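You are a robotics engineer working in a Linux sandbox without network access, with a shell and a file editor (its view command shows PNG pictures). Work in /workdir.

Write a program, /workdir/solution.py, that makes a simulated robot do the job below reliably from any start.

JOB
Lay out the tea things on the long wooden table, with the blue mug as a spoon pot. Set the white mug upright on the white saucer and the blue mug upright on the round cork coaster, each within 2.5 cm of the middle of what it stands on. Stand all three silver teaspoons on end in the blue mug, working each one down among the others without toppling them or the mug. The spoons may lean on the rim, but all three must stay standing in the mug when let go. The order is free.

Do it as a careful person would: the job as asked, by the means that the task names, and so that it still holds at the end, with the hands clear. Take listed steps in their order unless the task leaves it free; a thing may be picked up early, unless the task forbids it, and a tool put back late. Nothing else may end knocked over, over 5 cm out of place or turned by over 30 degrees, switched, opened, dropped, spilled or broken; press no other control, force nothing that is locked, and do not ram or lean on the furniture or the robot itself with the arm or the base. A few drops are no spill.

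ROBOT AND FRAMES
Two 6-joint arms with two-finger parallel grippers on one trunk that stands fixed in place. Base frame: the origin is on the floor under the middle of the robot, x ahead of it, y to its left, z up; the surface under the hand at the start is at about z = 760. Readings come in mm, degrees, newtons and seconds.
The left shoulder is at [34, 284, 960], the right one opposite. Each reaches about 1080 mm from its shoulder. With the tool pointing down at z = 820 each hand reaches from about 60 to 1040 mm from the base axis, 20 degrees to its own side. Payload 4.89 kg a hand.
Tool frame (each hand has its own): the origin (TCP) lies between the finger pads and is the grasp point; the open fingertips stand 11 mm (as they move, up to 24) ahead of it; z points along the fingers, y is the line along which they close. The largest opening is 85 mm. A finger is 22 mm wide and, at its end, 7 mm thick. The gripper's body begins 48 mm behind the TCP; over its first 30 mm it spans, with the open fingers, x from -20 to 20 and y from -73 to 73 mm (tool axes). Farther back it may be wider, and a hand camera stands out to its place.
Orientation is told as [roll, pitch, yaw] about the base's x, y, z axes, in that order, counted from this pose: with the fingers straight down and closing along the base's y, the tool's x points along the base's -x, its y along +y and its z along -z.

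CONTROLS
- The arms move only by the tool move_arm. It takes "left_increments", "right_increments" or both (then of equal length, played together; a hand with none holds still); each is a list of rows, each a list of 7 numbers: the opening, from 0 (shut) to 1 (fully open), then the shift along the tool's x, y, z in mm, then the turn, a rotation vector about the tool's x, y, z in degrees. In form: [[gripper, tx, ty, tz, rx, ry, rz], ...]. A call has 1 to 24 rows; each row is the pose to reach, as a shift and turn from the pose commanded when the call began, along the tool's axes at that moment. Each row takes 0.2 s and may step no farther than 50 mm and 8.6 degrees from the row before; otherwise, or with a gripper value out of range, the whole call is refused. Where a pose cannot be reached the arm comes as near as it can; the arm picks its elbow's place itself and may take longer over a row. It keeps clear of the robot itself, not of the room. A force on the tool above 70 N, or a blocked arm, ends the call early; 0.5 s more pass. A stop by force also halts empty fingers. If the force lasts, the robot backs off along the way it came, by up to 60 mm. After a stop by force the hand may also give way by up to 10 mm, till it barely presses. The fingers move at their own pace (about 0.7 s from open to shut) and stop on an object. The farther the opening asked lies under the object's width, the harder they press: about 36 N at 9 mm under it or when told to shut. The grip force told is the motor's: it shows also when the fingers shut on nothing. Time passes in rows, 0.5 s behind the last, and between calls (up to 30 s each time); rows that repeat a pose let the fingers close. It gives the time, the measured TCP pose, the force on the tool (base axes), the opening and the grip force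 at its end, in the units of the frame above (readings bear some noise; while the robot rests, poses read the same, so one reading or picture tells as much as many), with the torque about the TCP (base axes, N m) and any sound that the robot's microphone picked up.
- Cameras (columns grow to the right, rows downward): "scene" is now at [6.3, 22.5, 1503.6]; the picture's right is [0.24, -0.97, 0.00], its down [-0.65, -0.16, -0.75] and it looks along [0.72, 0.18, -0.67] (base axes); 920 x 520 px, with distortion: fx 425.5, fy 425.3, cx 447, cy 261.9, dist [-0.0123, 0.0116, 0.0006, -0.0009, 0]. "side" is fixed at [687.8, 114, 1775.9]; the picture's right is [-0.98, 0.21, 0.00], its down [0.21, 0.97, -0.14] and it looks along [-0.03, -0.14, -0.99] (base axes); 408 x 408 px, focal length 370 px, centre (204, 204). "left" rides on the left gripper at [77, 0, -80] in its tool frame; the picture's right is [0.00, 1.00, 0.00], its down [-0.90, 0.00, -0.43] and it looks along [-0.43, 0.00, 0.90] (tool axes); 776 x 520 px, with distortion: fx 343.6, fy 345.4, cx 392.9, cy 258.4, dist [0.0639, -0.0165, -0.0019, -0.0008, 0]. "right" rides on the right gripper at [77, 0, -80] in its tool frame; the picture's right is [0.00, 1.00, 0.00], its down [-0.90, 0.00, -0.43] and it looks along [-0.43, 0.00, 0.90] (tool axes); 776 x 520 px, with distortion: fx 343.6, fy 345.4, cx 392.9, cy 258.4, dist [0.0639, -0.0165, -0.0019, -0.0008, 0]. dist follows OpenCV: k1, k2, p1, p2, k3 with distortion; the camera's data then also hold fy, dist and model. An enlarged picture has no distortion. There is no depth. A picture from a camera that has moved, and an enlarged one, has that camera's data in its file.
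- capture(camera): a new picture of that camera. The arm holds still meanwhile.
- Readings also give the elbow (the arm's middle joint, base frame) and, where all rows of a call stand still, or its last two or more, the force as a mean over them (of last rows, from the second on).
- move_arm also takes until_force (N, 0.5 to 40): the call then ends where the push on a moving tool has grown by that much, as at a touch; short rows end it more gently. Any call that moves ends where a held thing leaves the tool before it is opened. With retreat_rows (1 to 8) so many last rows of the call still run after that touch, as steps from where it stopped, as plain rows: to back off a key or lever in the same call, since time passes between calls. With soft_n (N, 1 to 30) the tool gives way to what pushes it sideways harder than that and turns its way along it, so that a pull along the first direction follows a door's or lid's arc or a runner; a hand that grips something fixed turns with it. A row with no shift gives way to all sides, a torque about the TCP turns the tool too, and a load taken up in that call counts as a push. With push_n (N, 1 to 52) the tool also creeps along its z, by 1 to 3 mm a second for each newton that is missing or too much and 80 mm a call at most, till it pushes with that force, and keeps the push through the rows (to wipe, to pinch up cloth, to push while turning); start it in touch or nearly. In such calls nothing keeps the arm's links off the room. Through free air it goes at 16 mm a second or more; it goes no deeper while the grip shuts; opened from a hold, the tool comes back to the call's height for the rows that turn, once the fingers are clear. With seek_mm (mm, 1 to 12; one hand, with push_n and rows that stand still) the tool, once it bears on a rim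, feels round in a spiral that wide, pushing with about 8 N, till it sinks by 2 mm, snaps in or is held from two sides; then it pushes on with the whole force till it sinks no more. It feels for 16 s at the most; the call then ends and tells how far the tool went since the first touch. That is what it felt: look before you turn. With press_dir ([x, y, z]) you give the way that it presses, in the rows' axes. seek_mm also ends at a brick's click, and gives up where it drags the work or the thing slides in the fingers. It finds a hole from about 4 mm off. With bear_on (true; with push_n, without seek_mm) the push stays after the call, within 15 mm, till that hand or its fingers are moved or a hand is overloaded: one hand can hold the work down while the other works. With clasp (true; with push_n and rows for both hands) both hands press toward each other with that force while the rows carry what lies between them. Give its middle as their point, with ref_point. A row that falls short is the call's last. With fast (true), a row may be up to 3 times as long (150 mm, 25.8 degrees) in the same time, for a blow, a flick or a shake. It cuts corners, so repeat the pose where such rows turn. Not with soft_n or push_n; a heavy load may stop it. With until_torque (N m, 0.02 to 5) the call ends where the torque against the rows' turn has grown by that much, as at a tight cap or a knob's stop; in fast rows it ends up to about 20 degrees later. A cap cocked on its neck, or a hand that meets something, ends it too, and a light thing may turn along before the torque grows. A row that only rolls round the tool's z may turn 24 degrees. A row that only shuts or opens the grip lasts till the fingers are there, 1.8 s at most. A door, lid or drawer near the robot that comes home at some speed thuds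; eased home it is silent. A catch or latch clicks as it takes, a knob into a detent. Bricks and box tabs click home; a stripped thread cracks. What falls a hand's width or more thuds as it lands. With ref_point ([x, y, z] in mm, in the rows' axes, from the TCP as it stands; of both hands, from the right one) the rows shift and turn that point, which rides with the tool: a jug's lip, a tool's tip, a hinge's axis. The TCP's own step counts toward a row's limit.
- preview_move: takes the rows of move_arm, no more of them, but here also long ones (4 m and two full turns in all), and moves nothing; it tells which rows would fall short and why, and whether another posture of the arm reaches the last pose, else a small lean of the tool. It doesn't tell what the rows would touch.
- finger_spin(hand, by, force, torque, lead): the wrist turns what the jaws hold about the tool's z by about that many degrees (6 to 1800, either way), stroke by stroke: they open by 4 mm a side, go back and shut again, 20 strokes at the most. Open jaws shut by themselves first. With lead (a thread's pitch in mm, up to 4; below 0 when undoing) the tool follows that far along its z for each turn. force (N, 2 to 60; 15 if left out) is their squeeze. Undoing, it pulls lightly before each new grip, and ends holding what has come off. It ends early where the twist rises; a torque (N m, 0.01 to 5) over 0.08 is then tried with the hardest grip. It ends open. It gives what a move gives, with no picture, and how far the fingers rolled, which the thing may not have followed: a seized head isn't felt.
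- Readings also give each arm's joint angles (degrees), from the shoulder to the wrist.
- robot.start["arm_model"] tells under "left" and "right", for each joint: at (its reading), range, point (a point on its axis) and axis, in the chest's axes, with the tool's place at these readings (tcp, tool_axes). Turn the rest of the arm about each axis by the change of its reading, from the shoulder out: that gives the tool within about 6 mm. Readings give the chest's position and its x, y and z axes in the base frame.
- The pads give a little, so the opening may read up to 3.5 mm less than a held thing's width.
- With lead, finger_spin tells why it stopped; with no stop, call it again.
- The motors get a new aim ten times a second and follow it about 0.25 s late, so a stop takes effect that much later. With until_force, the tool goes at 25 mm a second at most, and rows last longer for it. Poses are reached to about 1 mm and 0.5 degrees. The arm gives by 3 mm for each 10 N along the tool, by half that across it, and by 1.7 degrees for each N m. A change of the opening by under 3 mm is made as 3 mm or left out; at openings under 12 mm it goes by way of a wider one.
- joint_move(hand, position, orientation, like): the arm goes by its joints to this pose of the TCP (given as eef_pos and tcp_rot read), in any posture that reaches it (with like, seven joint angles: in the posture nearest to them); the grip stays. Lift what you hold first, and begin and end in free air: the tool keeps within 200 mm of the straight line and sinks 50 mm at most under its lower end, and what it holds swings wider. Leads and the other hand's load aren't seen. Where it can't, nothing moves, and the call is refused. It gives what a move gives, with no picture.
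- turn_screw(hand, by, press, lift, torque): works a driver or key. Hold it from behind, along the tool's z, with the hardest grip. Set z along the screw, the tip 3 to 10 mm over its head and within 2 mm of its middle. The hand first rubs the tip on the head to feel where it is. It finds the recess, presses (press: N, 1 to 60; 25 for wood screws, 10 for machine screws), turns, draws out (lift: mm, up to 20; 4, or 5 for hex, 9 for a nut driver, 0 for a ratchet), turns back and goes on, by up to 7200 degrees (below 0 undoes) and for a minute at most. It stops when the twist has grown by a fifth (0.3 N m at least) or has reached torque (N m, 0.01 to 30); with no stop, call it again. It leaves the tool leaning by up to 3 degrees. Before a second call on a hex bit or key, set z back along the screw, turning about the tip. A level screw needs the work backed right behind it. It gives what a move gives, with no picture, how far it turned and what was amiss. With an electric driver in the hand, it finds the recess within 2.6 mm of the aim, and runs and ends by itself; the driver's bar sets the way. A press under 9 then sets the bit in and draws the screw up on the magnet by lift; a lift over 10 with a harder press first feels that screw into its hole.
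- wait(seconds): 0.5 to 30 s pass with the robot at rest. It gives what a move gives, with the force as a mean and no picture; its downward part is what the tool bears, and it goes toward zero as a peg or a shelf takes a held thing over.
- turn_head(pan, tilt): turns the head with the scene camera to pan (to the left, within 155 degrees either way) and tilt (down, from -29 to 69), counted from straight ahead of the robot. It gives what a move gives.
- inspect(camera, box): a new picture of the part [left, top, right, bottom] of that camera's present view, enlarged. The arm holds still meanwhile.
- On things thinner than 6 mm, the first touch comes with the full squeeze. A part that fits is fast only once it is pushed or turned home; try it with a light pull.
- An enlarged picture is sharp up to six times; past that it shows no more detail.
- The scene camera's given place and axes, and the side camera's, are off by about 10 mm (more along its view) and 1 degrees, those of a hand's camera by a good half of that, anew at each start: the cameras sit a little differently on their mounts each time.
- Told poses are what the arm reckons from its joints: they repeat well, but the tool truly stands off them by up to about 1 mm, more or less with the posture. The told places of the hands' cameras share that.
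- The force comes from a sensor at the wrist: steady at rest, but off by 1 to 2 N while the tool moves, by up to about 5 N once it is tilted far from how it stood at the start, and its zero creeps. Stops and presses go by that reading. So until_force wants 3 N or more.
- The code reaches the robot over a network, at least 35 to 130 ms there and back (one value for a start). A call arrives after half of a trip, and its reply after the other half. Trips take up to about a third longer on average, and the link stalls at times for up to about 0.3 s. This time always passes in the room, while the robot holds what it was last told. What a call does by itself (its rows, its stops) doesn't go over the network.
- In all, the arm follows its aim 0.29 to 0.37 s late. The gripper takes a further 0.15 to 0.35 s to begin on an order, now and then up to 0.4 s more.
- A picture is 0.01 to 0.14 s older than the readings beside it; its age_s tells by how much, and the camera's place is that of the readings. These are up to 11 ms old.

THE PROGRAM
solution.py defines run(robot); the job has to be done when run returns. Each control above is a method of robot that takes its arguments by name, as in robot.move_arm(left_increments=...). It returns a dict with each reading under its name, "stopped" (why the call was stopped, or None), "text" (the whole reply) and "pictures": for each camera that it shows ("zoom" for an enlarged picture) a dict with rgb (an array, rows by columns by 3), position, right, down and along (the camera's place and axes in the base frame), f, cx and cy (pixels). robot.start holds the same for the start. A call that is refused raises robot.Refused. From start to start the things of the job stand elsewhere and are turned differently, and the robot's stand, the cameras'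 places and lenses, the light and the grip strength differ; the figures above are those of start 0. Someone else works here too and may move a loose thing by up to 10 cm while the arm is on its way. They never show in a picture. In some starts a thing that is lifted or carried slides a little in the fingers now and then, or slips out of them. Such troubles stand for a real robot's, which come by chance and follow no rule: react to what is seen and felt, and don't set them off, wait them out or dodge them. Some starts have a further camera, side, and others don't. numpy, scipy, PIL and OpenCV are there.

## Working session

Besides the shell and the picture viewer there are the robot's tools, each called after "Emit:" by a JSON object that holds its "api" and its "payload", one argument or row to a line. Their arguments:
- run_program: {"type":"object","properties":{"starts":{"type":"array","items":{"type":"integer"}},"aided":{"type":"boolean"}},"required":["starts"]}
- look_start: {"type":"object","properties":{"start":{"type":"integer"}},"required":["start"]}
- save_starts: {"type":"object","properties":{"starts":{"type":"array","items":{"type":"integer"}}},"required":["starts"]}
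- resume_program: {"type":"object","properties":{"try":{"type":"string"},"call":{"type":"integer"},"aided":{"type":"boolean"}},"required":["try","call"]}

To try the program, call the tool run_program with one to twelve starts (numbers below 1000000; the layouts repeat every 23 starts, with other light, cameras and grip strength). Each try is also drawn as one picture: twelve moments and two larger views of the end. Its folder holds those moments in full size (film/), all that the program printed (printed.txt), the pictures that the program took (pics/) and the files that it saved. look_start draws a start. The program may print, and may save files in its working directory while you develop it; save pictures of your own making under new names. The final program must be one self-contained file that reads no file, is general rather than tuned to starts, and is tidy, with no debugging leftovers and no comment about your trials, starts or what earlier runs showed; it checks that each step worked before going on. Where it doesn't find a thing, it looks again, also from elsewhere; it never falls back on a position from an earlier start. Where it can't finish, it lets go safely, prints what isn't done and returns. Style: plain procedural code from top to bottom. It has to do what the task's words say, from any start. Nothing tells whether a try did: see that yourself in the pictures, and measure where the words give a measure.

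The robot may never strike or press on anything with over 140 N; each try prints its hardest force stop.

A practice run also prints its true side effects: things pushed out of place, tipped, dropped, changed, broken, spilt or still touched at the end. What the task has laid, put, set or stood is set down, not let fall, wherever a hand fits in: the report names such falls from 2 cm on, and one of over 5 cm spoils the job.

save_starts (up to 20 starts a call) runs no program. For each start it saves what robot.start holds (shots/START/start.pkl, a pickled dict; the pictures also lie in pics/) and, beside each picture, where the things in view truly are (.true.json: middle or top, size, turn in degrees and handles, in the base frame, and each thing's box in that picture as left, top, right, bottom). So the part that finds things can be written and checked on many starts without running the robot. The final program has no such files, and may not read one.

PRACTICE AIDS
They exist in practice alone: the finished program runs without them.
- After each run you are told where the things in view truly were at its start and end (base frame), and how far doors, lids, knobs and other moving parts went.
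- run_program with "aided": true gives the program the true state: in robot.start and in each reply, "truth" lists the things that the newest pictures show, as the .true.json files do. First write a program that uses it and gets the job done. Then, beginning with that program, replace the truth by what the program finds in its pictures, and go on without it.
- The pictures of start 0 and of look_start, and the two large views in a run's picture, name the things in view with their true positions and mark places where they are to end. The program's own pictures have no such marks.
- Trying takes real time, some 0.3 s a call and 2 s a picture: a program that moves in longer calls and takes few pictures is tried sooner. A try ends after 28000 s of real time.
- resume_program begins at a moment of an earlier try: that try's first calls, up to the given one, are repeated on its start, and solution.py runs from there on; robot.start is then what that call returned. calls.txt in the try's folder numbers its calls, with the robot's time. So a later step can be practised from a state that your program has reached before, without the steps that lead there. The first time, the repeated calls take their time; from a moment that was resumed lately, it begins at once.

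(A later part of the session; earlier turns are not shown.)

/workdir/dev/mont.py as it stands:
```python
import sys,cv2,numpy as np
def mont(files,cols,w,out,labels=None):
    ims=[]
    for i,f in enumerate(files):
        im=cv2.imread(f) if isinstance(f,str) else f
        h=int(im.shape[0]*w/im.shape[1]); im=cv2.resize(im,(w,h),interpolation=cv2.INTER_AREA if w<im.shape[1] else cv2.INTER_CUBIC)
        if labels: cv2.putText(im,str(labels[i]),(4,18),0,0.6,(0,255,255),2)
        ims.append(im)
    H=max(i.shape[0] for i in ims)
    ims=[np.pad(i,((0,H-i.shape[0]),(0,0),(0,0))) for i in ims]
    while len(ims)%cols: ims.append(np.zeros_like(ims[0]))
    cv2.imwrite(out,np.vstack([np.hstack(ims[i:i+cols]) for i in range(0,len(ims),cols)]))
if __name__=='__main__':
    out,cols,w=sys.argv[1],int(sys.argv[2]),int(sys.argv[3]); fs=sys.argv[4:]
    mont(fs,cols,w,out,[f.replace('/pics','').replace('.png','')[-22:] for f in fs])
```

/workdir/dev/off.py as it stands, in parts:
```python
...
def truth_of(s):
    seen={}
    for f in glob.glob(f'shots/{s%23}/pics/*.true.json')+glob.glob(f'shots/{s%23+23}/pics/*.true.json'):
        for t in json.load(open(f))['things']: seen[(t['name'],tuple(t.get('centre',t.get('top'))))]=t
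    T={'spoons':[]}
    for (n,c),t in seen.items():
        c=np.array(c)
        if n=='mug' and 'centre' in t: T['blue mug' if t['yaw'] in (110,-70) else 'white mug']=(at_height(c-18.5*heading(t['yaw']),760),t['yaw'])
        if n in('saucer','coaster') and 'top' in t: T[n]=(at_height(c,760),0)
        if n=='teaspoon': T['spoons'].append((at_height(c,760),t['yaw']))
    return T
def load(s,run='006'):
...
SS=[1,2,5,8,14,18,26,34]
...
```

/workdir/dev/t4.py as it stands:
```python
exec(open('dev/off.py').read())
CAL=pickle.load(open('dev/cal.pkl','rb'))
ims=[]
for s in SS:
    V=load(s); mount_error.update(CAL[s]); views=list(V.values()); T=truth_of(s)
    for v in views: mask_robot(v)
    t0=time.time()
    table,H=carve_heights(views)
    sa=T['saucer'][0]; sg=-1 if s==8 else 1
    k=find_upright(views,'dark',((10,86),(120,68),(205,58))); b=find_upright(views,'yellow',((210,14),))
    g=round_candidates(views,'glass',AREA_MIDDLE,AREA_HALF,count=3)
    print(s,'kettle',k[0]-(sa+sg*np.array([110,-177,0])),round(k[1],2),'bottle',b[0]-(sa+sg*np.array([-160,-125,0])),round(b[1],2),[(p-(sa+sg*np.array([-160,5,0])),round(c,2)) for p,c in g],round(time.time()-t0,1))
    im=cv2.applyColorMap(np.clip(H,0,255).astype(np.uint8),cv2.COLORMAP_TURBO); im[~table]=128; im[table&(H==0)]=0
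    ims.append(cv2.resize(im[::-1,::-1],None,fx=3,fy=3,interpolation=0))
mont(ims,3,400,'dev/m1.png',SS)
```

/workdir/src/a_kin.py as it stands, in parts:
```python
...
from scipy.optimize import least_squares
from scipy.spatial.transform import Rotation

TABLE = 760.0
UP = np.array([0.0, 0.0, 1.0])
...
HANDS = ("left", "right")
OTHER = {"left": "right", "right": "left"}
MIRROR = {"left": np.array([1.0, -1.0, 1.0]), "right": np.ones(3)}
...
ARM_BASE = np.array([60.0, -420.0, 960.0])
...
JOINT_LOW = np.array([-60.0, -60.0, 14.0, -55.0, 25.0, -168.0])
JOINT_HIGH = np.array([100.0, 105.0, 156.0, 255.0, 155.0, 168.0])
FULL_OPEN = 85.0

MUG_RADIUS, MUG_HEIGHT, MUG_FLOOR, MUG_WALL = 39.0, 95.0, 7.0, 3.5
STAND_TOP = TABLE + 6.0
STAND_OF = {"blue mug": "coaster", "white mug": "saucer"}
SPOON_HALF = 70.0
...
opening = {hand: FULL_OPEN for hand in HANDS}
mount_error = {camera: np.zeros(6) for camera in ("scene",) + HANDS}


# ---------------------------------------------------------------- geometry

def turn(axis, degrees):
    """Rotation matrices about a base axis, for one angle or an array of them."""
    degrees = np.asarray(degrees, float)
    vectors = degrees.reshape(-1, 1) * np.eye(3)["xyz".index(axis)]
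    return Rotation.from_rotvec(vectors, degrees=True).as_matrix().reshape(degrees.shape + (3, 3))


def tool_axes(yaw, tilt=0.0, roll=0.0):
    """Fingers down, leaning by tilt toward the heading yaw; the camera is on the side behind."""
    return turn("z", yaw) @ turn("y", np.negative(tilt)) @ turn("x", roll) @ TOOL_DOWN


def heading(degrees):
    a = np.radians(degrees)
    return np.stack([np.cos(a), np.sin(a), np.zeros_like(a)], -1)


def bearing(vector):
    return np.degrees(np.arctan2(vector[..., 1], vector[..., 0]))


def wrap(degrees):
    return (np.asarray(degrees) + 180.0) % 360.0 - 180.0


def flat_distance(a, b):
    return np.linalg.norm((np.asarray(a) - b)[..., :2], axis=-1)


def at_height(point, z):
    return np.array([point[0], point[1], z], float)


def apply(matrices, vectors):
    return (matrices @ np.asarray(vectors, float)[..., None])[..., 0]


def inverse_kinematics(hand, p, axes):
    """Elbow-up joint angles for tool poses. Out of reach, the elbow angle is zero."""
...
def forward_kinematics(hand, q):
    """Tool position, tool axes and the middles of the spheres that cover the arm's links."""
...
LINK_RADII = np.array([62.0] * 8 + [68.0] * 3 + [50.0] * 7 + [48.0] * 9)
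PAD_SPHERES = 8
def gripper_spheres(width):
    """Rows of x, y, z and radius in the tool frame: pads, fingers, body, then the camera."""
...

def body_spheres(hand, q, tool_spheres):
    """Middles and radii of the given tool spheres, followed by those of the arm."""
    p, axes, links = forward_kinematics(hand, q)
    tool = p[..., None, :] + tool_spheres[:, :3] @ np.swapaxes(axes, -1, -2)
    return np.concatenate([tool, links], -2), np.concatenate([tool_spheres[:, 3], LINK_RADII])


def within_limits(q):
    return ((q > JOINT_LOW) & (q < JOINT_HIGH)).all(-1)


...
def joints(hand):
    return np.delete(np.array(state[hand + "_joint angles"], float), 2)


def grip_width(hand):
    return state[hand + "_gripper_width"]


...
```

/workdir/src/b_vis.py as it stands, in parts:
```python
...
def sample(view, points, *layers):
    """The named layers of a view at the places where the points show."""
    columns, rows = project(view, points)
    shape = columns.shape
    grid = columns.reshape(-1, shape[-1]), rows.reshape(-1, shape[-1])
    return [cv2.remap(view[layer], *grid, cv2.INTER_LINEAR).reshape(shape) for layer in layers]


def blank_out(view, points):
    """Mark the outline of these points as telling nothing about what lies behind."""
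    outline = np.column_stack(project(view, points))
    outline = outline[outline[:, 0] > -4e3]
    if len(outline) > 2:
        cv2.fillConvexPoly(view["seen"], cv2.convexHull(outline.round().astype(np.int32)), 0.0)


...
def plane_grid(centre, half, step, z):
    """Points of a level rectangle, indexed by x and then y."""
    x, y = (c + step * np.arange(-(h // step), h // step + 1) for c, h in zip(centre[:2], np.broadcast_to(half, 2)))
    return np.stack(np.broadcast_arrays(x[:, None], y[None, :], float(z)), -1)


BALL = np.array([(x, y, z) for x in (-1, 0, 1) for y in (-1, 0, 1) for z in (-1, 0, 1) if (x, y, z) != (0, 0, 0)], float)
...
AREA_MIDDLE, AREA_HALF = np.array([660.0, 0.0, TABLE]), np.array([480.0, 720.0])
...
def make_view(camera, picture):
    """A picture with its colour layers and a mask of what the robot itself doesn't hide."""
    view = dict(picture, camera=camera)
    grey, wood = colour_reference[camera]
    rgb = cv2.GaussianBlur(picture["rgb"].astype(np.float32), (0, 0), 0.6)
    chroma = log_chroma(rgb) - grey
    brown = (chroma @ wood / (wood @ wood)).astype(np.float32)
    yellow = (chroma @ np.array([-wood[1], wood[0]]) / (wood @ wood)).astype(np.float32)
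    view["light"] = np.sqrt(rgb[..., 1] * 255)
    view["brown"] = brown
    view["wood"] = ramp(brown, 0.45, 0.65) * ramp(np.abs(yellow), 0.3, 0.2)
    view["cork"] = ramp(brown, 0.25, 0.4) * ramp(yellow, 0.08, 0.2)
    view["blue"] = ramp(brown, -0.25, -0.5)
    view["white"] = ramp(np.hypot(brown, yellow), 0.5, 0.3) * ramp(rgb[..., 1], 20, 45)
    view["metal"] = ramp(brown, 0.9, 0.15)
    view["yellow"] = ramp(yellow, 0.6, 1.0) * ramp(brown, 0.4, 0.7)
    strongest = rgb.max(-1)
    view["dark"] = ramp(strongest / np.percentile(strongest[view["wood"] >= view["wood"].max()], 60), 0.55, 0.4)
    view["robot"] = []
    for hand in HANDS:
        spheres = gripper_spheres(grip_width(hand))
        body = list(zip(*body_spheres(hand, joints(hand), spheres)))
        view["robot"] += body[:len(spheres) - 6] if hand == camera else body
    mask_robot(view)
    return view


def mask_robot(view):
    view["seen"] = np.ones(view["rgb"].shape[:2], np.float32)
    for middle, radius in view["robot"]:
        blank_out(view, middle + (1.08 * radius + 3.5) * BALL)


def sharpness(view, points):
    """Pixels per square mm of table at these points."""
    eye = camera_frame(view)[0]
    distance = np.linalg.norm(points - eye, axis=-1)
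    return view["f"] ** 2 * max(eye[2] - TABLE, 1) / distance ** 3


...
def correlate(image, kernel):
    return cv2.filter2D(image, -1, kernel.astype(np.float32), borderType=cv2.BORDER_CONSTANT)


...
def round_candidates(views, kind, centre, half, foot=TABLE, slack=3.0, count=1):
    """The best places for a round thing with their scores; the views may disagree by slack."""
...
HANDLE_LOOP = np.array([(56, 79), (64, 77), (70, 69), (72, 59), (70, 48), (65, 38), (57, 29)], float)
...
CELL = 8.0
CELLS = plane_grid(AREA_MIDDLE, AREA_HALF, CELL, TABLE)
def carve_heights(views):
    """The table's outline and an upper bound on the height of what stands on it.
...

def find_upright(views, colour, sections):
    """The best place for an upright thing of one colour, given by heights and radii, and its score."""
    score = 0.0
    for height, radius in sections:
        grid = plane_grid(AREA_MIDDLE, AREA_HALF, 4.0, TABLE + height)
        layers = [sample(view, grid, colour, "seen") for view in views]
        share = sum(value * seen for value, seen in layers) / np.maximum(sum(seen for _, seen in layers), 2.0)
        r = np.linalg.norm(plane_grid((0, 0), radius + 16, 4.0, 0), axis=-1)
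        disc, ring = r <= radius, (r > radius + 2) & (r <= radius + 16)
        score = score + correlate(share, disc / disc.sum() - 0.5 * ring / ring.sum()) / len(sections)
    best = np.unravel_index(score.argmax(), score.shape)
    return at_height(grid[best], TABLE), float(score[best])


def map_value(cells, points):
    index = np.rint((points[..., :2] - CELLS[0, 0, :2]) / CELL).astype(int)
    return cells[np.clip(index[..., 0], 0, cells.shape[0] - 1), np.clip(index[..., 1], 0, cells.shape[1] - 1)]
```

```bash
cd /workdir; python - <<'EOF'
import pickle,numpy as np
S=pickle.load(open('shots/0/start.pkl','rb'))
for h in ('left','right'):
    m=S['arm_model'][h]
    print(h,m['at'],m['range'])
EOF
cat > dev/t5.py <<'EOF'
exec(open('dev/off.py').read())
CAL=pickle.load(open('dev/cal.pkl','rb'))
ims=[]
s=2
V=load(s); mount_error.update(CAL[s]); views=list(V.values())
for v in views: mask_robot(v)
for z in (5,120,205):
    grid=plane_grid((810,-400),200,1,760+z)
    L=[sample(v,grid,'dark','seen') for v in views]
    sh=sum(a*b for a,b in L)/np.maximum(sum(b for a,b in L),2)
    ims.append(cv2.cvtColor((sh*255).astype(np.uint8),cv2.COLOR_GRAY2BGR)[::-1,::-1])
for k in ('head','right2','right3'): ims.append(cv2.cvtColor((V[k]['dark']*255).astype(np.uint8),cv2.COLOR_GRAY2BGR))
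mont(ims,3,400,'dev/m1.png'); print(truth_of(s)['saucer'])
EOF
rm -f dev/m1.png; python dev/t5.py
```

```text
left [10.78, 11.57, 0.0, 96.97, 108.56, 90.0, 10.74] [[-170.0, 170.0], [-95.0, 112.0], [0.0, 0.0], [2.0, 164.0], [-66.0, 273.0], [-170.0, 170.0], [-175.0, 175.0]]
right [8.89, 9.46, 0.0, 91.62, 101.09, 90.0, 8.89] [[-170.0, 170.0], [-95.0, 112.0], [0.0, 0.0], [2.0, 164.0], [-66.0, 273.0], [-170.0, 170.0], [-175.0, 175.0]]
(array([ 700., -215.,  760.]), 0)
```

View /workdir/dev/m1.png

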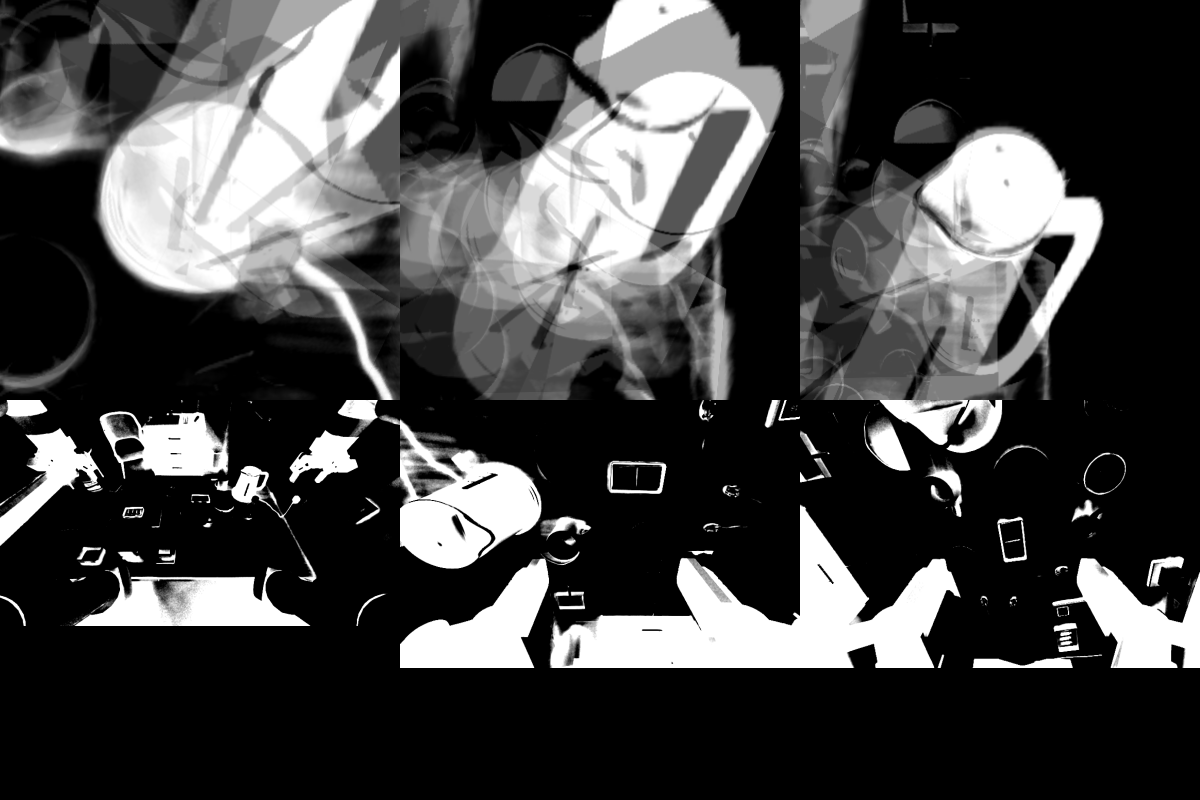

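```bash
cd /workdir; sed -i 's/((10,86),(120,68),(205,58))/((5,93),)/' dev/t4.py; python dev/t4.py | cut -c1-70
sed -i 's/JOINT_LOW = .*/JOINT_LOW = np.array([-75.0, -60.0, 14.0, -55.0, 25.0, -171.0])/; s/JOINT_HIGH = .*/JOINT_HIGH = np.array([100.0, 105.0, 156.0, 255.0, 155.0, 171.0])/' src/a_kin.py
cat > src/c_plan.py <<'EOF'
# ---------------------------------------------------------------- clearance

NO_SPHERES = np.zeros((0, 4))
STAND_SIZE = {"saucer": (76.0, 20.0), "coaster": (51.0, 6.0)}
SPOON_SPHERES = np.array([(x, 0, np.interp(x, [-45, 15], [1.3, 12.5]), 4) for x in range(-66, 30, 8)]
                         + [(x, y, 8, 6.5) for x, y in ((36, -5), (36, 5), (47, -8), (47, 8), (58, -5), (58, 5), (64, 0))])
MUG_SPHERES = np.array([(0, 0, 40, 40), (0, 0, 60, 40)]
                       + [(*(28 * heading(a))[:2], z, 12) for a in range(0, 360, 45) for z in (10, 85)]
                       + [(r, 0, z, 9) for r, z in HANDLE_LOOP], float)


def placed(spheres, origin, axes):
    """Spheres given in a thing's own frame, in the base frame; origin and axes may be arrays of poses."""
    middles = origin[..., None, :] + spheres[:, :3] @ np.swapaxes(axes, -1, -2)
    return np.concatenate([middles, np.broadcast_to(spheres[:, 3:], middles.shape[:-1] + (1,))], -1)


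def sphere_gap(spheres, others):
    flat = spheres.reshape(-1, 4)
    gap = np.full(len(flat), 1e3)
    for first in range(0, len(others), 16):
        some = others[first:first + 16]
        gap = np.minimum(gap, (cdist(some[:, :3], flat[:, :3]) - some[:, 3:]).min(0))
    return gap.reshape(spheres.shape[:-1]) - spheres[..., 3]


def spoon_spheres(spoons):
    return np.concatenate([NO_SPHERES] + [placed(SPOON_SPHERES, *spoon) for spoon in spoons])


def clearance(spheres, others=NO_SPHERES, skip=None):
    """The gap of each sphere to the clutter, the table's ends, the mugs and stands, and the other spheres."""
    points = spheres[..., :3]
    index = np.moveaxis((points - CELLS[0, 0]) / CELL, -1, 0)
    gap = ndimage.map_coordinates(room["distance"], index, order=1, mode="nearest")
    gap = np.minimum(gap, np.minimum(points[..., 1] - room["ends"][0], room["ends"][1] - points[..., 1]))
    for name, foot in things.items():
        if name == skip:
            continue
        r, z = flat_distance(points, foot), points[..., 2] - foot[2]
        if name in STAND_OF:
            aside, above = np.abs(r - MUG_RADIUS + MUG_WALL / 2) - MUG_WALL / 2, z - MUG_HEIGHT
            others = np.concatenate([others, placed(MUG_SPHERES[-len(HANDLE_LOOP):], foot, turn("z", handles[name]))])
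        else:
            aside, above = r - STAND_SIZE[name][0], z - STAND_SIZE[name][1]
        gap = np.minimum(gap, np.hypot(np.maximum(aside, 0), np.maximum(above, 0)))
    return np.minimum(gap - spheres[..., 3], sphere_gap(spheres, others))


def arm_clearance(hand, q, width, others=NO_SPHERES, skip=None):
    """The smallest gap of the pads and that of the rest of the arm; the pads may come down to the table."""
    spheres = arm_spheres(hand, q, width)
    gap = clearance(spheres, others, skip)
    rest = np.minimum(gap, spheres[..., 2] - spheres[..., 3] - TABLE)[..., PAD_SPHERES:].min(-1)
    return gap[..., :PAD_SPHERES].min(-1), np.where(within_limits(q), rest, -100.0)


def arm_hull(hand, q):
    """Fewer and somewhat larger spheres round an arm, for the other arm to keep away from."""
    fingers = np.array([(0, y, z, 38) for y in (-45, 0, 45) for z in (-5, -55)], float)
    p, axes, _ = forward_kinematics(hand, q)
    body = arm_spheres(hand, q, FULL_OPEN)[..., -len(LINK_RADII) - 6:, :]
    return np.concatenate([placed(fingers, p, axes), body], -2).reshape(-1, 4)


def reachable(q):
    """Whether the arm can pass through each list of postures without a jump."""
    return within_limits(q).all(-1) & (np.abs(np.diff(q, axis=-2)) < 75).all((-1, -2))


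def risk(gap, margin):
    """A cost that is small beyond the margin and grows fast within it."""
    return np.exp(np.minimum(-3 * gap / margin, 12))


def exposure(points):
    """How bad it would be if a load fell from these points: high up, over clutter or near the edge."""
    return (points[..., 2] - TABLE) / 100 + 2 * risk(map_value(room["bare"], points) + 15, 70) + \
        6 * risk(map_value(room["inside"], points) + 15, 90)


def free_spot(near, radius, others):
    """A bare place on the table that both arms reach well."""
    grid = plane_grid(AREA_MIDDLE, (260, 260), 10, TABLE).reshape(-1, 3)
    gap = clearance(np.column_stack([grid + 10 * UP, np.zeros(len(grid))]), others)
    gap = np.minimum(gap, np.minimum(map_value(room["bare"], grid), map_value(room["inside"], grid)))
    reach = np.maximum(*(flat_distance(grid, ARM_BASE * MIRROR[hand]) for hand in HANDS))
    cost = 30 * risk(gap - radius, 40) + flat_distance(grid, near) / 200 + np.maximum(reach - 780, 0) / 20
    return grid[cost.argmin()]


# ---------------------------------------------------------------- planning

def plan_route(hand, goal, load):
    """Postures between which the arm goes to the goal; load holds the spheres of what the hand carries."""
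    start, count = joints(hand), 260
    noise = random.normal([0, -7, 0, 0, 0, 0], [12, 9, 14, 14, 12, 10], (count, 2, 6))
    noise[..., 3] += noise[..., 1] + noise[..., 2]
    noise[::2, 1] = noise[::2, 0]
    noise *= np.linspace(0, 1.6, count)[:, None, None]
    vias = start + np.sort(random.uniform(0, 1, (count, 2, 1)), 1) * (goal - start) + noise
    corners = np.concatenate([np.tile(start, (count, 1, 1)), np.clip(vias, JOINT_LOW + 1, JOINT_HIGH - 1),
                              np.tile(goal, (count, 1, 1))], 1)
    share = np.linspace(0, 1, 14)[:, None]
    q = (corners[:, :-1, None] * (1 - share) + corners[:, 1:, None] * share).reshape(count, -1, 6)
    others = np.concatenate([arm_hull(OTHER[hand], joints(OTHER[hand])), spoon_spheres(standing)])
    spheres = arm_spheres(hand, q, max(opening[hand], grip_width(hand)))
    p, axes, _ = forward_kinematics(hand, q)
    spheres = np.concatenate([spheres, placed(load, p, axes)], -2)
    gap = np.minimum(clearance(spheres, others), spheres[..., 2] - spheres[..., 3] - TABLE).min(-1)
    travel = np.linalg.norm(np.diff(spheres[..., :3], axis=1), axis=-1).max(-1)
    toll = 1 + 40 * risk(gap, 40) + (3 * exposure(spheres[..., -1, :3]) if len(load) else 0)
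    cost = (travel * (toll[:, 1:] + toll[:, :-1])).sum(1)
    cost[gap.min(1) < min(gap[0, 0] - 3, gap[0, -1] - 3, 15)] = np.inf
    return corners[cost.argmin()] if np.isfinite(cost.min()) else None


def plan_view(hand, point, busy, side=None):
    """A posture from which the hand's camera sees the point, clear of the other arm's postures in busy."""
    count = 2500
    axes = tool_axes(random.uniform(-180, 180, count), random.uniform(-25, 50, count), random.uniform(-25, 25, count))
    sight = apply(axes, np.column_stack([random.uniform(-0.4, -0.1, count), random.uniform(-0.4, 0.4, count), np.ones(count)]))
    eye = point - sight * random.uniform(230, 520, (count, 1))
    q = inverse_kinematics(hand, eye - axes @ CAMERA_PLACE, axes)
    keep = within_limits(q) & (eye[:, 2] - point[2] > 0.7 * flat_distance(eye, point))
    q, eye = q[keep], eye[keep]
    if not len(q):
        return None
    others = np.concatenate([arm_hull(OTHER[hand], busy), spoon_spheres(standing)])
    gap = np.minimum(*arm_clearance(hand, q, FULL_OPEN, others))
    line = point + np.linspace(0.2, 0.9, 10)[:, None] * (eye - point)[:, None]
    line = np.concatenate([line, np.zeros(line.shape[:2] + (1,))], -1)
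    blocked = risk(clearance(line, arm_spheres(OTHER[hand], busy[-1], 30)).min(1), 60)
    cost = 20 * risk(gap, 60) + 10 * blocked + np.linalg.norm(eye - point, axis=1) / 120
    cost += np.abs(q - joints(hand)).max(1) / 300
    if side is not None:
        cost += 3 * (1 - unit(eye - point) @ side)
    cost[gap < 30] = np.inf
    return q[cost.argmin()] if np.isfinite(cost.min()) else None


PINCH_OPEN, PINCH_HOVER = 34.0, 65.0


def rim_pinches(count):
    """Tool poses, in the frame of a mug, with one finger inside its wall and one outside."""
    yaw = random.uniform(-180, 180, count)
    axes = tool_axes(yaw, random.uniform(-45, 45, count))
    wall = (MUG_RADIUS - MUG_WALL / 2) * heading(yaw + random.choice([-90, 90], count))
    return wall + (MUG_HEIGHT - 16) * UP - 12 * axes[..., 2], axes


def plan_mug(name, target, hands, held=None):
    """How to take a mug by its rim and carry it, low and upright, to the target.

    With held, the tool's pose in the mug's frame, the mug is in the hand already.
    """
    count, start, best = 5000, things[name], None
    share = np.linspace(0, 1, 9)
    for hand in hands:
        offset, grip = rim_pinches(count) if held is None else (np.tile(held[0], (count, 1)), np.tile(held[1], (count, 1, 1)))
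        spin, bow = random.uniform(-1, 1, (2, count, 1)) * np.array([130, 110])[:, None, None]
        lift = random.choice([28, 28, 28, 45, 70, 120], (count, 1))
        feet = start + share[:, None] * (target - start)
        feet = feet + (bow * np.sin(np.pi * share))[..., None] * heading(bearing(target - start) + 90)
        feet[..., 2] = TABLE + np.maximum(lift, 22 + np.interp(share, [0, 1], [stand_height(start), stand_height(target)]))
        feet = np.concatenate([np.tile(start, (count, 1, 1)), feet, np.tile(target, (count, 1, 1))], 1)
        frames = turn("z", handles[name] + spin * np.r_[0, share, 1])
        p, axes = feet + apply(frames, offset[:, None]), frames @ grip[:, None]
        q = inverse_kinematics(hand, p, axes)
        q_ends = inverse_kinematics(hand, p[:, [0, -1]] + PINCH_HOVER * UP, axes[:, [0, -1]])
        keep = np.flatnonzero(reachable(q) & within_limits(q_ends).all(1))[:900]
        if not len(keep):
            continue
        feet, frames, p, axes, q, q_ends = (part[keep] for part in (feet, frames, p, axes, q, q_ends))
        own = arm_clearance(hand, q[:, 0], PINCH_OPEN, spoon_spheres(standing))
        arm = np.minimum(*arm_clearance(hand, np.concatenate([q, q_ends], 1), PINCH_OPEN, skip=name)).min(1)
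        mug = clearance(placed(MUG_SPHERES, feet[:, 2:-1], frames[:, 2:-1]), spoon_spheres(lying), skip=name).min((1, 2))
        cost = 10 * (risk(np.minimum(*own), 8) * (held is None) + risk(arm, 35) + risk(mug, 15))
        cost += 2 * exposure(feet[:, 2:-2]).mean(1) + np.abs(spin[keep, 0]) / 150 + np.abs(bow[keep, 0]) / 200
        cost += (axes[:, 0, 2, 2] + 1) * 5 + 3 * risk(q[..., 2].min(1) - JOINT_LOW[2], 25)
        if name == "blue mug":
            cost += np.abs(wrap(bearing(frames[:, -1, :, 0]) - bearing(target))) / 150
        cost[(arm < 8) | (mug < 2) | ((np.minimum(*own) < 1) & (held is None))] = np.inf
        i = cost.argmin()
        if np.isfinite(cost[i]) and (best is None or cost[i] < best["cost"]):
            best = dict(cost=cost[i], hand=hand, p=p[i], axes=axes[i], q=q[i], hover=q_ends[i, 0],
                        held=(offset[keep[i]], grip[keep[i]]), handle=bearing(frames[i, -1, :, 0]),
                        gaps=(own[0][i], own[1][i], arm[i], mug[i]))
    return best


def stand_height(point):
    """The height over the table of the rim of a stand that is at this point, if there is one."""
    return max([0.0] + [height for name, (radius, height) in STAND_SIZE.items()
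                        if name in things and flat_distance(point, things[name]) < radius + MUG_RADIUS])


SPOON_OPEN, SPOON_HOVER, SPOON_RISE, RELEASE_OPEN = 26.0, 85.0, 150.0, 20.0
SPOON_TIP, SPOON_REST = np.array([70.0, 0.0, 9.0]), np.array([-22.0, 0.0, 5.5])


def spoon_grip(from_end, yaw, tilt):
    """The tool's pose in the frame of a lying spoon, with the fingertips on the table."""
    axes = tool_axes(yaw, tilt)
    corner = 24 * axes[:, 2] - 11 * np.sign(axes[2, 0].round(6)) * axes[:, 0]
    return np.array([from_end - SPOON_HALF, 0.0, 0.0]) - corner, axes


def pick_cost(hand, spoon, grip):
    """The cost of taking a lying spoon with this grip, and the posture above it."""
    place, frame = spoon
    heights = np.array([SPOON_HOVER, 0.5 * SPOON_HOVER, 0.0])[:, None]
    q = inverse_kinematics(hand, place + frame @ grip[0] + heights * UP, np.tile(frame @ grip[1], (3, 1, 1)))
    others = spoon_spheres([other for other in lying + standing if other is not spoon])
    pads, rest = (gap.min() for gap in arm_clearance(hand, q, SPOON_OPEN, others))
    if pads < -2 or rest < 2:
        return np.inf, q
    return 4 * (risk(pads, 10) + risk(rest, 15) + risk(q[:, 2].min() - JOINT_LOW[2], 15)), q


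def plan_insertion(hand, grip):
    """Where a spoon in this grip can go down in the blue mug: bowl on its floor, handle at its rim.

    The first spoons lean to the sides, which leaves the hand's own side free for the last one.
    """
    count, mug = 6000, things["blue mug"]
    back = random.uniform(-180, 180, count)
    lean = back + random.uniform(-85, 85, count)
    tip = mug + MUG_FLOOR * UP + random.uniform(-6, 16, (count, 1)) * heading(lean)
    tip += random.uniform(-6, 6, (count, 1)) * heading(lean + 90)
    along = unit(tip - (mug + MUG_HEIGHT * UP + 30.5 * heading(lean)))
    across = unit(np.cross(heading(back), along))
    chord = SPOON_TIP - SPOON_REST
    frames = np.stack([along, across, np.cross(along, across)], -1) @ turn("y", np.degrees(np.arctan2(chord[2], chord[0])))
    origins = tip - frames @ SPOON_TIP
    p, axes = origins + frames @ grip[0], frames @ grip[1]
    away = p - 35 * axes[..., 2]
    rises = np.linspace(SPOON_RISE, 0, 7)[:, None] * UP
    path = np.concatenate([away[:, None] + rises[[2, -1]], p[:, None] + rises], 1)
    q = inverse_kinematics(hand, path, np.repeat(axes[:, None], path.shape[1], 1))
    keep = np.flatnonzero(reachable(q))[:1200]
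    if not len(keep):
        return None
    back, lean, tip, frames, origins, p, axes, q = (part[keep] for part in (back, lean, tip, frames, origins, p, axes, q))
    earlier = spoon_spheres(standing)
    pads, rest = (gap.min(1) for gap in arm_clearance(hand, q, RELEASE_OPEN, np.concatenate([earlier, spoon_spheres(lying)])))
    spoon = placed(SPOON_SPHERES, origins[:, None] + np.linspace(90, 0, 10)[:, None] * UP, frames[:, None])
    among = sphere_gap(spoon, earlier).min((1, 2))
    wall = MUG_RADIUS - MUG_WALL - (flat_distance(spoon[:, -1, -7:, :3], mug) + spoon[:, -1, -7:, 3]).max(1)
    upright = np.degrees(np.arccos(-frames[:, 2, 0]))
    cost = 6 * (risk(pads + 3, 9) + risk(rest, 15) + risk(np.maximum(among, -4), 9) + risk(wall, 5))
    cost += risk(upright - 10, 6) + 2 * risk(q[..., 2].min(1) - JOINT_LOW[2], 15)
    if len(standing) < 2:
        aside = np.abs(wrap(lean - bearing(ARM_BASE * MIRROR[hand] - mug)))
        cost += np.abs(aside - 90) / 12 + np.maximum(12 - ((tip - mug) * heading(lean)).sum(1), 0) / 4
    cost[(pads < -3) | (rest < 2)] = np.inf
    i = cost.argmin()
    if not np.isfinite(cost[i]):
        return None
    return dict(cost=cost[i], p=p[i], axes=axes[i], q=q[i], above=q[i, 2], spoon=(origins[i], frames[i]),
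                gaps=(pads[i], rest[i], among[i], wall[i], upright[i], lean[i], back[i], flat_distance(tip[i], mug)))


def plan_spoon():
    """The spoon that is best taken next: by which hand, in which grip, and how it goes into the mug."""
    best = None
    for hand in HANDS:
        for yaw in (0, 180):
            grip = spoon_grip(26, yaw, 0)
            picks = [(*pick_cost(hand, spoon, grip), spoon) for spoon in lying]
            cost, q, spoon = min(picks, key=lambda pick: pick[0])
            insertion = plan_insertion(hand, grip) if np.isfinite(cost) else None
            if insertion is not None and (best is None or cost + insertion["cost"] < best["cost"]):
                best = dict(cost=cost + insertion["cost"], hand=hand, spoon=spoon, grip=grip, q=q, insertion=insertion)
    return best


EOF
python - <<'EOF'
s=open('src/a_kin.py').read()
s=s.replace("from scipy.spatial.transform","from scipy.spatial.distance import cdist\nfrom scipy.spatial.transform")
i=s.index('def body_spheres'); j=s.index('def within_limits')
s=s[:i]+'''def placed(spheres, origin, axes):
    """Spheres given in a thing's own frame, in the base frame; origin and axes may be arrays of poses."""
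    middles = origin[..., None, :] + spheres[:, :3] @ np.swapaxes(axes, -1, -2)
    return np.concatenate([middles, np.broadcast_to(spheres[:, 3:], middles.shape[:-1] + (1,))], -1)


def arm_spheres(hand, q, width):
    """The spheres of the gripper, followed by those of the arm's links."""
    p, axes, links = forward_kinematics(hand, q)
    links = np.concatenate([links, np.broadcast_to(LINK_RADII[:, None], links.shape[:-1] + (1,))], -1)
    return np.concatenate([placed(gripper_spheres(width), p, axes), links], -2)


'''+s[j:]
s=s.replace('''def at_height''','''def unit(vectors):
    return vectors / np.linalg.norm(vectors, axis=-1, keepdims=True)


def at_height''')
s=s.replace('''FULL_OPEN = 85.0
''','''FULL_OPEN = 85.0
CAMERA_PLACE = np.array([77.0, 0.0, -80.0])
''')
s=s.replace('''mount_error = {camera: np.zeros(6) for camera in ("scene",) + HANDS}
''','''mount_error = {camera: np.zeros(6) for camera in ("scene",) + HANDS}
room = {}                                   # maps of the table and of the clutter on it
things = {}                                 # the middle of the foot of each mug and stand
handles = {}                                # the bearing of each mug's handle
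lying, standing = [], []                    # origin and axes of the spoons on the table and in the mug
random = np.random.default_rng(0)
''')
open('src/a_kin.py','w').write(s)
s=open('src/c_plan.py').read()
i=s.index('def placed'); j=s.index('def sphere_gap')
open('src/c_plan.py','w').write(s[:i]+s[j:])
s=open('src/b_vis.py').read()
s=s.replace('''    view["robot"] = []
    for hand in HANDS:
        spheres = gripper_spheres(grip_width(hand))
        body = list(zip(*body_spheres(hand, joints(hand), spheres)))
        view["robot"] += body[:len(spheres) - 6] if hand == camera else body
''','''    view["robot"] = np.concatenate([arm_spheres(hand, joints(hand), grip_width(hand))[:21 if hand == camera else None]
                                    for hand in HANDS])
''').replace('''    for middle, radius in view["robot"]:
        blank_out(view, middle + (1.08 * radius + 3.5) * BALL)''','''    for sphere in view["robot"]:
        blank_out(view, sphere[:3] + (1.08 * sphere[3] + 3.5) * BALL)''')
s=s.replace('''def map_value''','''def map_room(views):
    """Map the table and the clutter on it: everything but the things of the job."""
    table, heights = carve_heights(views)
    for name, foot in things.items():
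        heights[flat_distance(CELLS, foot) < (62 if name != "saucer" else 84)] = 0
        if name in handles:
            heights[flat_distance(CELLS, foot + 60 * heading(handles[name])) < 28] = 0
    for spheres in (placed(SPOON_SPHERES, *spoon) for spoon in lying):
        heights[(cdist(CELLS.reshape(-1, 3)[:, :2], spheres[:, :2]).min(1) < 16).reshape(heights.shape)] = 0
    heights = ndimage.grey_opening(heights, size=(2, 2))
    # Shiny and clear things let the wood show, so they are put in by their known shapes.
    kettle, bottle = find_upright(views, "dark", 5, 93), find_upright(views, "yellow", 210, 14)
    glass = round_candidates(views, "glass", AREA_MIDDLE, AREA_HALF)[0]
    for (foot, score), outline in ((kettle, ((94, 20), (82, 216), (35, 240))), (bottle, ((36, 165), (20, 218))),
                                   (glass, ((43, 94),))):
        for radius, height in outline if score > 0.27 else ():
            heights = np.maximum(heights, height * (flat_distance(CELLS, foot) <= radius))
    solid = heights[..., None] >= np.maximum(CELL * np.arange(46), 1)
    room["distance"] = ndimage.distance_transform_edt(~solid) * CELL - CELL / 2
    room["bare"] = ndimage.distance_transform_edt(heights == 0) * CELL
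    room["inside"] = ndimage.distance_transform_edt(table) * CELL
    room["ends"] = CELLS[table][:, 1].min() + 20, CELLS[table][:, 1].max() - 20
    room["heights"] = heights


def map_value''')
i=s.index('def find_upright'); j=s.index('def map_room')
s=s[:i]+'''def find_upright(views, colour, height, radius):
    """The best place for a thing whose section at that height is a disc of one colour, and its score."""
    grid = plane_grid(AREA_MIDDLE, AREA_HALF, 4.0, TABLE + height)
    layers = [sample(view, grid, colour, "seen") for view in views]
    share = sum(value * seen for value, seen in layers) / np.maximum(sum(seen for _, seen in layers), 2.0)
    r = np.linalg.norm(plane_grid((0, 0), radius + 16, 4.0, 0), axis=-1)
    disc, ring = r <= radius, (r > radius + 2) & (r <= radius + 16)
    score = correlate(share, disc / disc.sum() - 0.5 * ring / ring.sum())
    best = np.unravel_index(score.argmax(), score.shape)
    return at_height(grid[best], TABLE), float(score[best])


'''+s[j:]
open('src/b_vis.py','w').write(s)
EOF
cat > dev/t6.py <<'EOF'
exec(open('dev/off.py').read())
CAL=pickle.load(open('dev/cal.pkl','rb')); R={}; ims=[]
for s in SS:
    V=load(s); mount_error.update(CAL[s]); views=list(V.values()); T=truth_of(s)
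    for v in views: mask_robot(v)
    things.update({n:T[n][0] for n in T if n!='spoons'}); handles.update({n:T[n][1] for n in STAND_OF}); lying[:]=[(p,turn('z',y)) for p,y in T['spoons']]
    map_room(views); R[s]=(dict(room),T['saucer'][0]); print(s,room['ends'],T['saucer'][0])
    H=room['heights']; im=cv2.applyColorMap(np.clip(H,0,255).astype(np.uint8),cv2.COLORMAP_TURBO); im[H==0]=0; im[room['inside']==0]=128
    ims.append(cv2.resize(im[::-1,::-1],None,fx=3,fy=3,interpolation=0))
mont(ims,3,400,'dev/m1.png',SS)
pickle.dump(R,open('dev/rooms.pkl','wb'))
EOF
rm -f dev/m1.png; python dev/t6.py
```

```text
1 kettle [-2. -2.  0.] 0.73 bottle [ 0. -2.  0.] 0.83 [(array([ 0., -2
2 kettle [-2.  0.  0.] 0.7 bottle [0. 0. 0.] 0.84 [(array([0., 0., 0.]
5 kettle [0. 0. 0.] 0.67 bottle [2. 0. 0.] 0.81 [(array([0., 0., 0.]),
8 kettle [-4. -2.  0.] 0.72 bottle [ 2. -2.  0.] 0.85 [(array([0., 0.,
14 kettle [ 0. -2.  0.] 0.65 bottle [ 2. -2.  0.] 0.77 [(array([0., 0.
18 kettle [-2.  2.  0.] 0.65 bottle [0. 2. 0.] 0.86 [(array([0., 0., 0
26 kettle [-2.  2.  0.] 0.66 bottle [ 0. -2.  0.] 0.86 [(array([0., 0.
34 kettle [-2. -2.  0.] 0.72 bottle [ 0. -2.  0.] 0.82 [(array([0., 0.
1 (np.float64(-620.0), np.float64(700.0)) [ 700. -265.  760.]
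2 (np.float64(-588.0), np.float64(700.0)) [ 700. -215.  760.]
5 (np.float64(-588.0), np.float64(700.0)) [ 750. -215.  760.]
8 (np.float64(-700.0), np.float64(628.0)) [550. 265. 760.]
14 (np.float64(-540.0), np.float64(700.0)) [ 750. -165.  760.]
18 (np.float64(-540.0), np.float64(700.0)) [ 700. -165.  760.]
26 (np.float64(-540.0), np.float64(700.0)) [ 700. -165.  760.]
34 (np.float64(-636.0), np.float64(700.0)) [ 700. -265.  760.]
```

View /workdir/dev/m1.png

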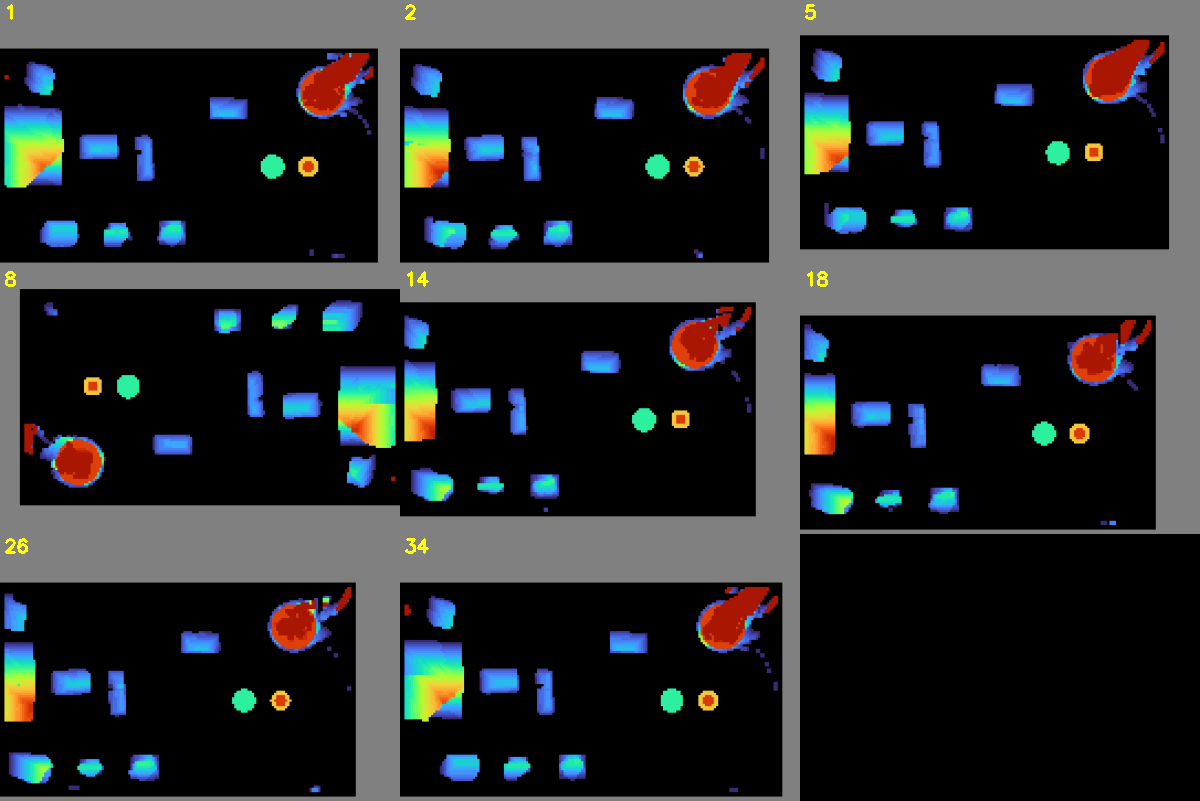

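```bash
cd /workdir
cat > dev/t7.py <<'EOF'
exec(open('dev/off.py').read())
R=pickle.load(open('dev/rooms.pkl','rb'))
def setup(s):
    T=truth_of(s); sa=T['saucer'][0]
    r,s0=min(R.values(),key=lambda e:flat_distance(e[1],sa))
    d=np.rint((sa-s0)[:2]/CELL).astype(int)
    room.update({k:np.roll(v,d,(0,1)) for k,v in r.items() if k!='ends'}); room['ends']=(r['ends'][0]+(sa-s0)[1],r['ends'][1])
    things.clear(); things.update({n:T[n][0] for n in T if n!='spoons'}); handles.update({n:T[n][1] for n in STAND_OF})
    lying[:]=[(p,turn('z',y)) for p,y in T['spoons']]; standing[:]=[]
    return T
f=lambda a:' '.join(f'{x:.0f}' for x in a)
if __name__=='__main__':
  for s in map(int,sys.argv[1:]) if len(sys.argv)>1 else range(23):
    t0=time.time(); T=setup(s); print(s,'coaster',f(things['coaster'][:2]),len(lying))
    for n in ('white mug','blue mug'):
        tg=at_height(things[STAND_OF[n]],STAND_TOP); P=plan_mug(n,tg,HANDS)
        if P is None: print('   NONE',n)
        else:
            print(f"   {n[:5]} {P['hand'][0]} c{P['cost']:.1f} gaps {f(P['gaps'])} tilt {np.degrees(np.arccos(-P['axes'][0][2,2])):.0f} lift {P['p'][5,2]-P['p'][0,2]:.0f} h {P['handle']:.0f}",end=';'); handles[n]=P['handle']
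        things[n]=tg
    print()
    while lying:
        P=plan_spoon()
        if P is None: print('   NO SPOON',[(f(p[:2]),round(bearing(a[:,0]))) for p,a in lying]); break
        I=P['insertion']; print(f"   {P['hand'][0]}{int(P['grip'][1][0,0]>0)} c{P['cost']:.1f} {f(I['gaps'])}",end=';')
        lying[:]=[o for o in lying if o is not P['spoon']]; standing.append(I['spoon'])
    print(' t',round(time.time()-t0))
EOF
python dev/t7.py
```

```text
0 coaster 907 -6 3
   white r c1.7 gaps 10 9 51 23 tilt 6 lift 45 h -117;   blue  r c3.2 gaps 10 9 41 20 tilt 10 lift 28 h 21;
   NO SPOON [('890 222', -90), ('580 60', -4), ('763 305', -155)]
 t 3
1 coaster 883 -52 3
   white r c2.2 gaps 10 10 50 29 tilt 2 lift 70 h -143;   blue  r c3.3 gaps 10 10 35 20 tilt 2 lift 28 h -3;
   NO SPOON [('881 101', -6), ('662 -1', -81), ('741 239', -92)]
 t 3
2 coaster 920 -8 3
   white l c2.1 gaps 10 9 51 22 tilt 11 lift 45 h -105;   blue  r c4.3 gaps 9 7 49 20 tilt 21 lift 28 h -163;
   NO SPOON [('890 222', -90), ('659 98', -170), ('804 241', -111)]
 t 3
3 coaster 864 48 3
   white l c2.4 gaps 10 10 51 12 tilt 4 lift 32 h -96;   blue  r c3.5 gaps 10 9 32 20 tilt 13 lift 28 h 117;
   NO SPOON [('890 272', -90), ('656 167', 15), ('782 294', -177)]
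 t 3
4 coaster 872 105 3
   white l c1.8 gaps 10 10 52 23 tilt 1 lift 45 h -111;   blue  l c4.4 gaps 9 6 50 20 tilt 26 lift 28 h 128;
   NO SPOON [('870 263', -124), ('717 210', -79), ('780 272', -90)]
 t 2
5 coaster 940 -4 3
   white r c2.1 gaps 10 9 51 21 tilt 7 lift 45 h -170;   blue  r c5.0 gaps 9 6 37 20 tilt 28 lift 28 h 167;
   NO SPOON [('940 222', -90), ('630 60', -4), ('791 266', 160)]
 t 3
6 coaster 946 -20 3
   white r c1.9 gaps 10 9 51 23 tilt 9 lift 45 h -141;   blue  r c4.0 gaps 9 7 31 20 tilt 23 lift 28 h 96;
   NO SPOON [('935 245', -53), ('630 10', -4), ('796 217', 136)]
 t 3
7 coaster 850 22 3
   white r c2.1 gaps 10 9 36 20 tilt 7 lift 45 h -107;   blue  r c2.6 gaps 10 10 43 20 tilt 4 lift 28 h 70;
   NO SPOON [('868 172', 49), ('683 107', 23), ('721 298', -59)]
 t 2
8 coaster 347 31 3
   white l c1.8 gaps 10 9 43 23 tilt 6 lift 45 h 64;   blue  r c2.1 gaps 10 10 65 20 tilt 4 lift 28 h -55;
   r0 c1.5 10 12 994 6 12 -30 -25 16;   r0 c1.5 8 9 17 8 14 147 131 14;   l0 c2.8 9 10 4 7 13 -135 -124 15; t 8
9 coaster 906 53 3
   white r c2.1 gaps 10 9 48 21 tilt 6 lift 45 h -68;   blue  r c3.8 gaps 9 7 33 20 tilt 21 lift 28 h 45;
   NO SPOON [('890 222', -90), ('692 82', -18), ('804 269', -111)]
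 t 3
10 coaster 872 -111 3
   white r c2.0 gaps 10 9 40 19 tilt 9 lift 45 h -126;   blue  r c2.7 gaps 10 9 44 20 tilt 9 lift 28 h 115;
   NO SPOON [('920 165', -93), ('580 10', -4), ('820 178', -99)]
 t 3
11 coaster 897 -24 3
   white r c1.8 gaps 10 10 43 15 tilt 2 lift 32 h -117;   blue  r c3.1 gaps 10 8 43 20 tilt 14 lift 28 h 9;
   NO SPOON [('890 172', -90), ('657 24', -155), ('729 204', -86)]
 t 3
12 coaster 895 123 3
   white l c2.1 gaps 10 9 51 12 tilt 5 lift 32 h -118;   blue  l c4.0 gaps 9 7 51 20 tilt 24 lift 28 h 51;
   NO SPOON [('866 280', 27), ('580 110', -4), ('700 275', 75)]
 t 2
13 coaster 914 -22 3
   white r c1.7 gaps 10 10 51 20 tilt 2 lift 45 h -123;   blue  r c3.2 gaps 9 8 45 18 tilt 15 lift 28 h 48;
   NO SPOON [('920 146', -107), ('681 46', -26), ('769 214', -67)]
 t 3
14 coaster 837 230 3
   white r c1.6 gaps 10 9 51 23 tilt 5 lift 45 h -132;   blue  l c5.4 gaps 9 6 45 20 tilt 28 lift 28 h 6;
   NO SPOON [('980 233', 119), ('630 110', -4), ('738 222', 91)]
 t 2
15 coaster 896 -12 3
   white r c1.9 gaps 10 9 51 21 tilt 5 lift 45 h -164;   blue  r c3.6 gaps 10 9 38 20 tilt 8 lift 28 h 145;
   NO SPOON [('890 222', -90), ('734 134', 90), ('754 261', 10)]
 t 3
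16 coaster 918 8 3
   white r c2.0 gaps 10 10 51 20 tilt 4 lift 45 h -161;   blue  r c4.3 gaps 9 8 40 20 tilt 17 lift 28 h 56;
   NO SPOON [('890 172', -90), ('621 6', -91), ('697 94', 98)]
 t 3
17 coaster 919 1 3
   white r c2.0 gaps 10 9 51 12 tilt 5 lift 32 h -118;   blue  r c4.2 gaps 10 9 31 20 tilt 11 lift 28 h -10;
   NO SPOON [('890 222', -90), ('638 120', -112), ('737 173', 74)]
 t 3
18 coaster 695 191 3
   white l c2.0 gaps 10 9 51 19 tilt 7 lift 45 h -141;   blue  r c5.3 gaps 9 8 20 17 tilt 18 lift 28 h 102;
   l0 c1.5 9 11 994 7 12 70 66 16;   l0 c25.7 1 10 -13 7 12 72 69 16;   NO SPOON [('685 337', 89)]
 t 3
19 coaster 911 -62 3
   white r c2.2 gaps 9 8 48 23 tilt 16 lift 45 h -81;   blue  r c3.1 gaps 10 9 39 20 tilt 11 lift 28 h 30;
   NO SPOON [('890 172', -90), ('580 10', -4), ('757 154', 171)]
 t 4
20 coaster 928 51 3
   white r c1.7 gaps 10 10 52 23 tilt 1 lift 45 h -129;   blue  r c4.7 gaps 9 6 35 20 tilt 25 lift 28 h 66;
   NO SPOON [('825 273', 53), ('632 167', -24), ('733 351', -94)]
 t 3
21 coaster 896 25 3
   white r c2.2 gaps 10 9 51 38 tilt 7 lift 70 h -116;   blue  r c3.4 gaps 10 9 34 20 tilt 12 lift 28 h 29;
   NO SPOON [('890 222', -90), ('600 23', 84), ('762 240', -154)]
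 t 4
22 coaster 950 38 3
   white r c2.1 gaps 10 9 50 23 tilt 13 lift 45 h -92;   blue  r c6.3 gaps 9 7 35 20 tilt 24 lift 28 h -153;
   NO SPOON [('940 222', -90), ('630 60', -4), ('794 244', -178)]
 t 3
```

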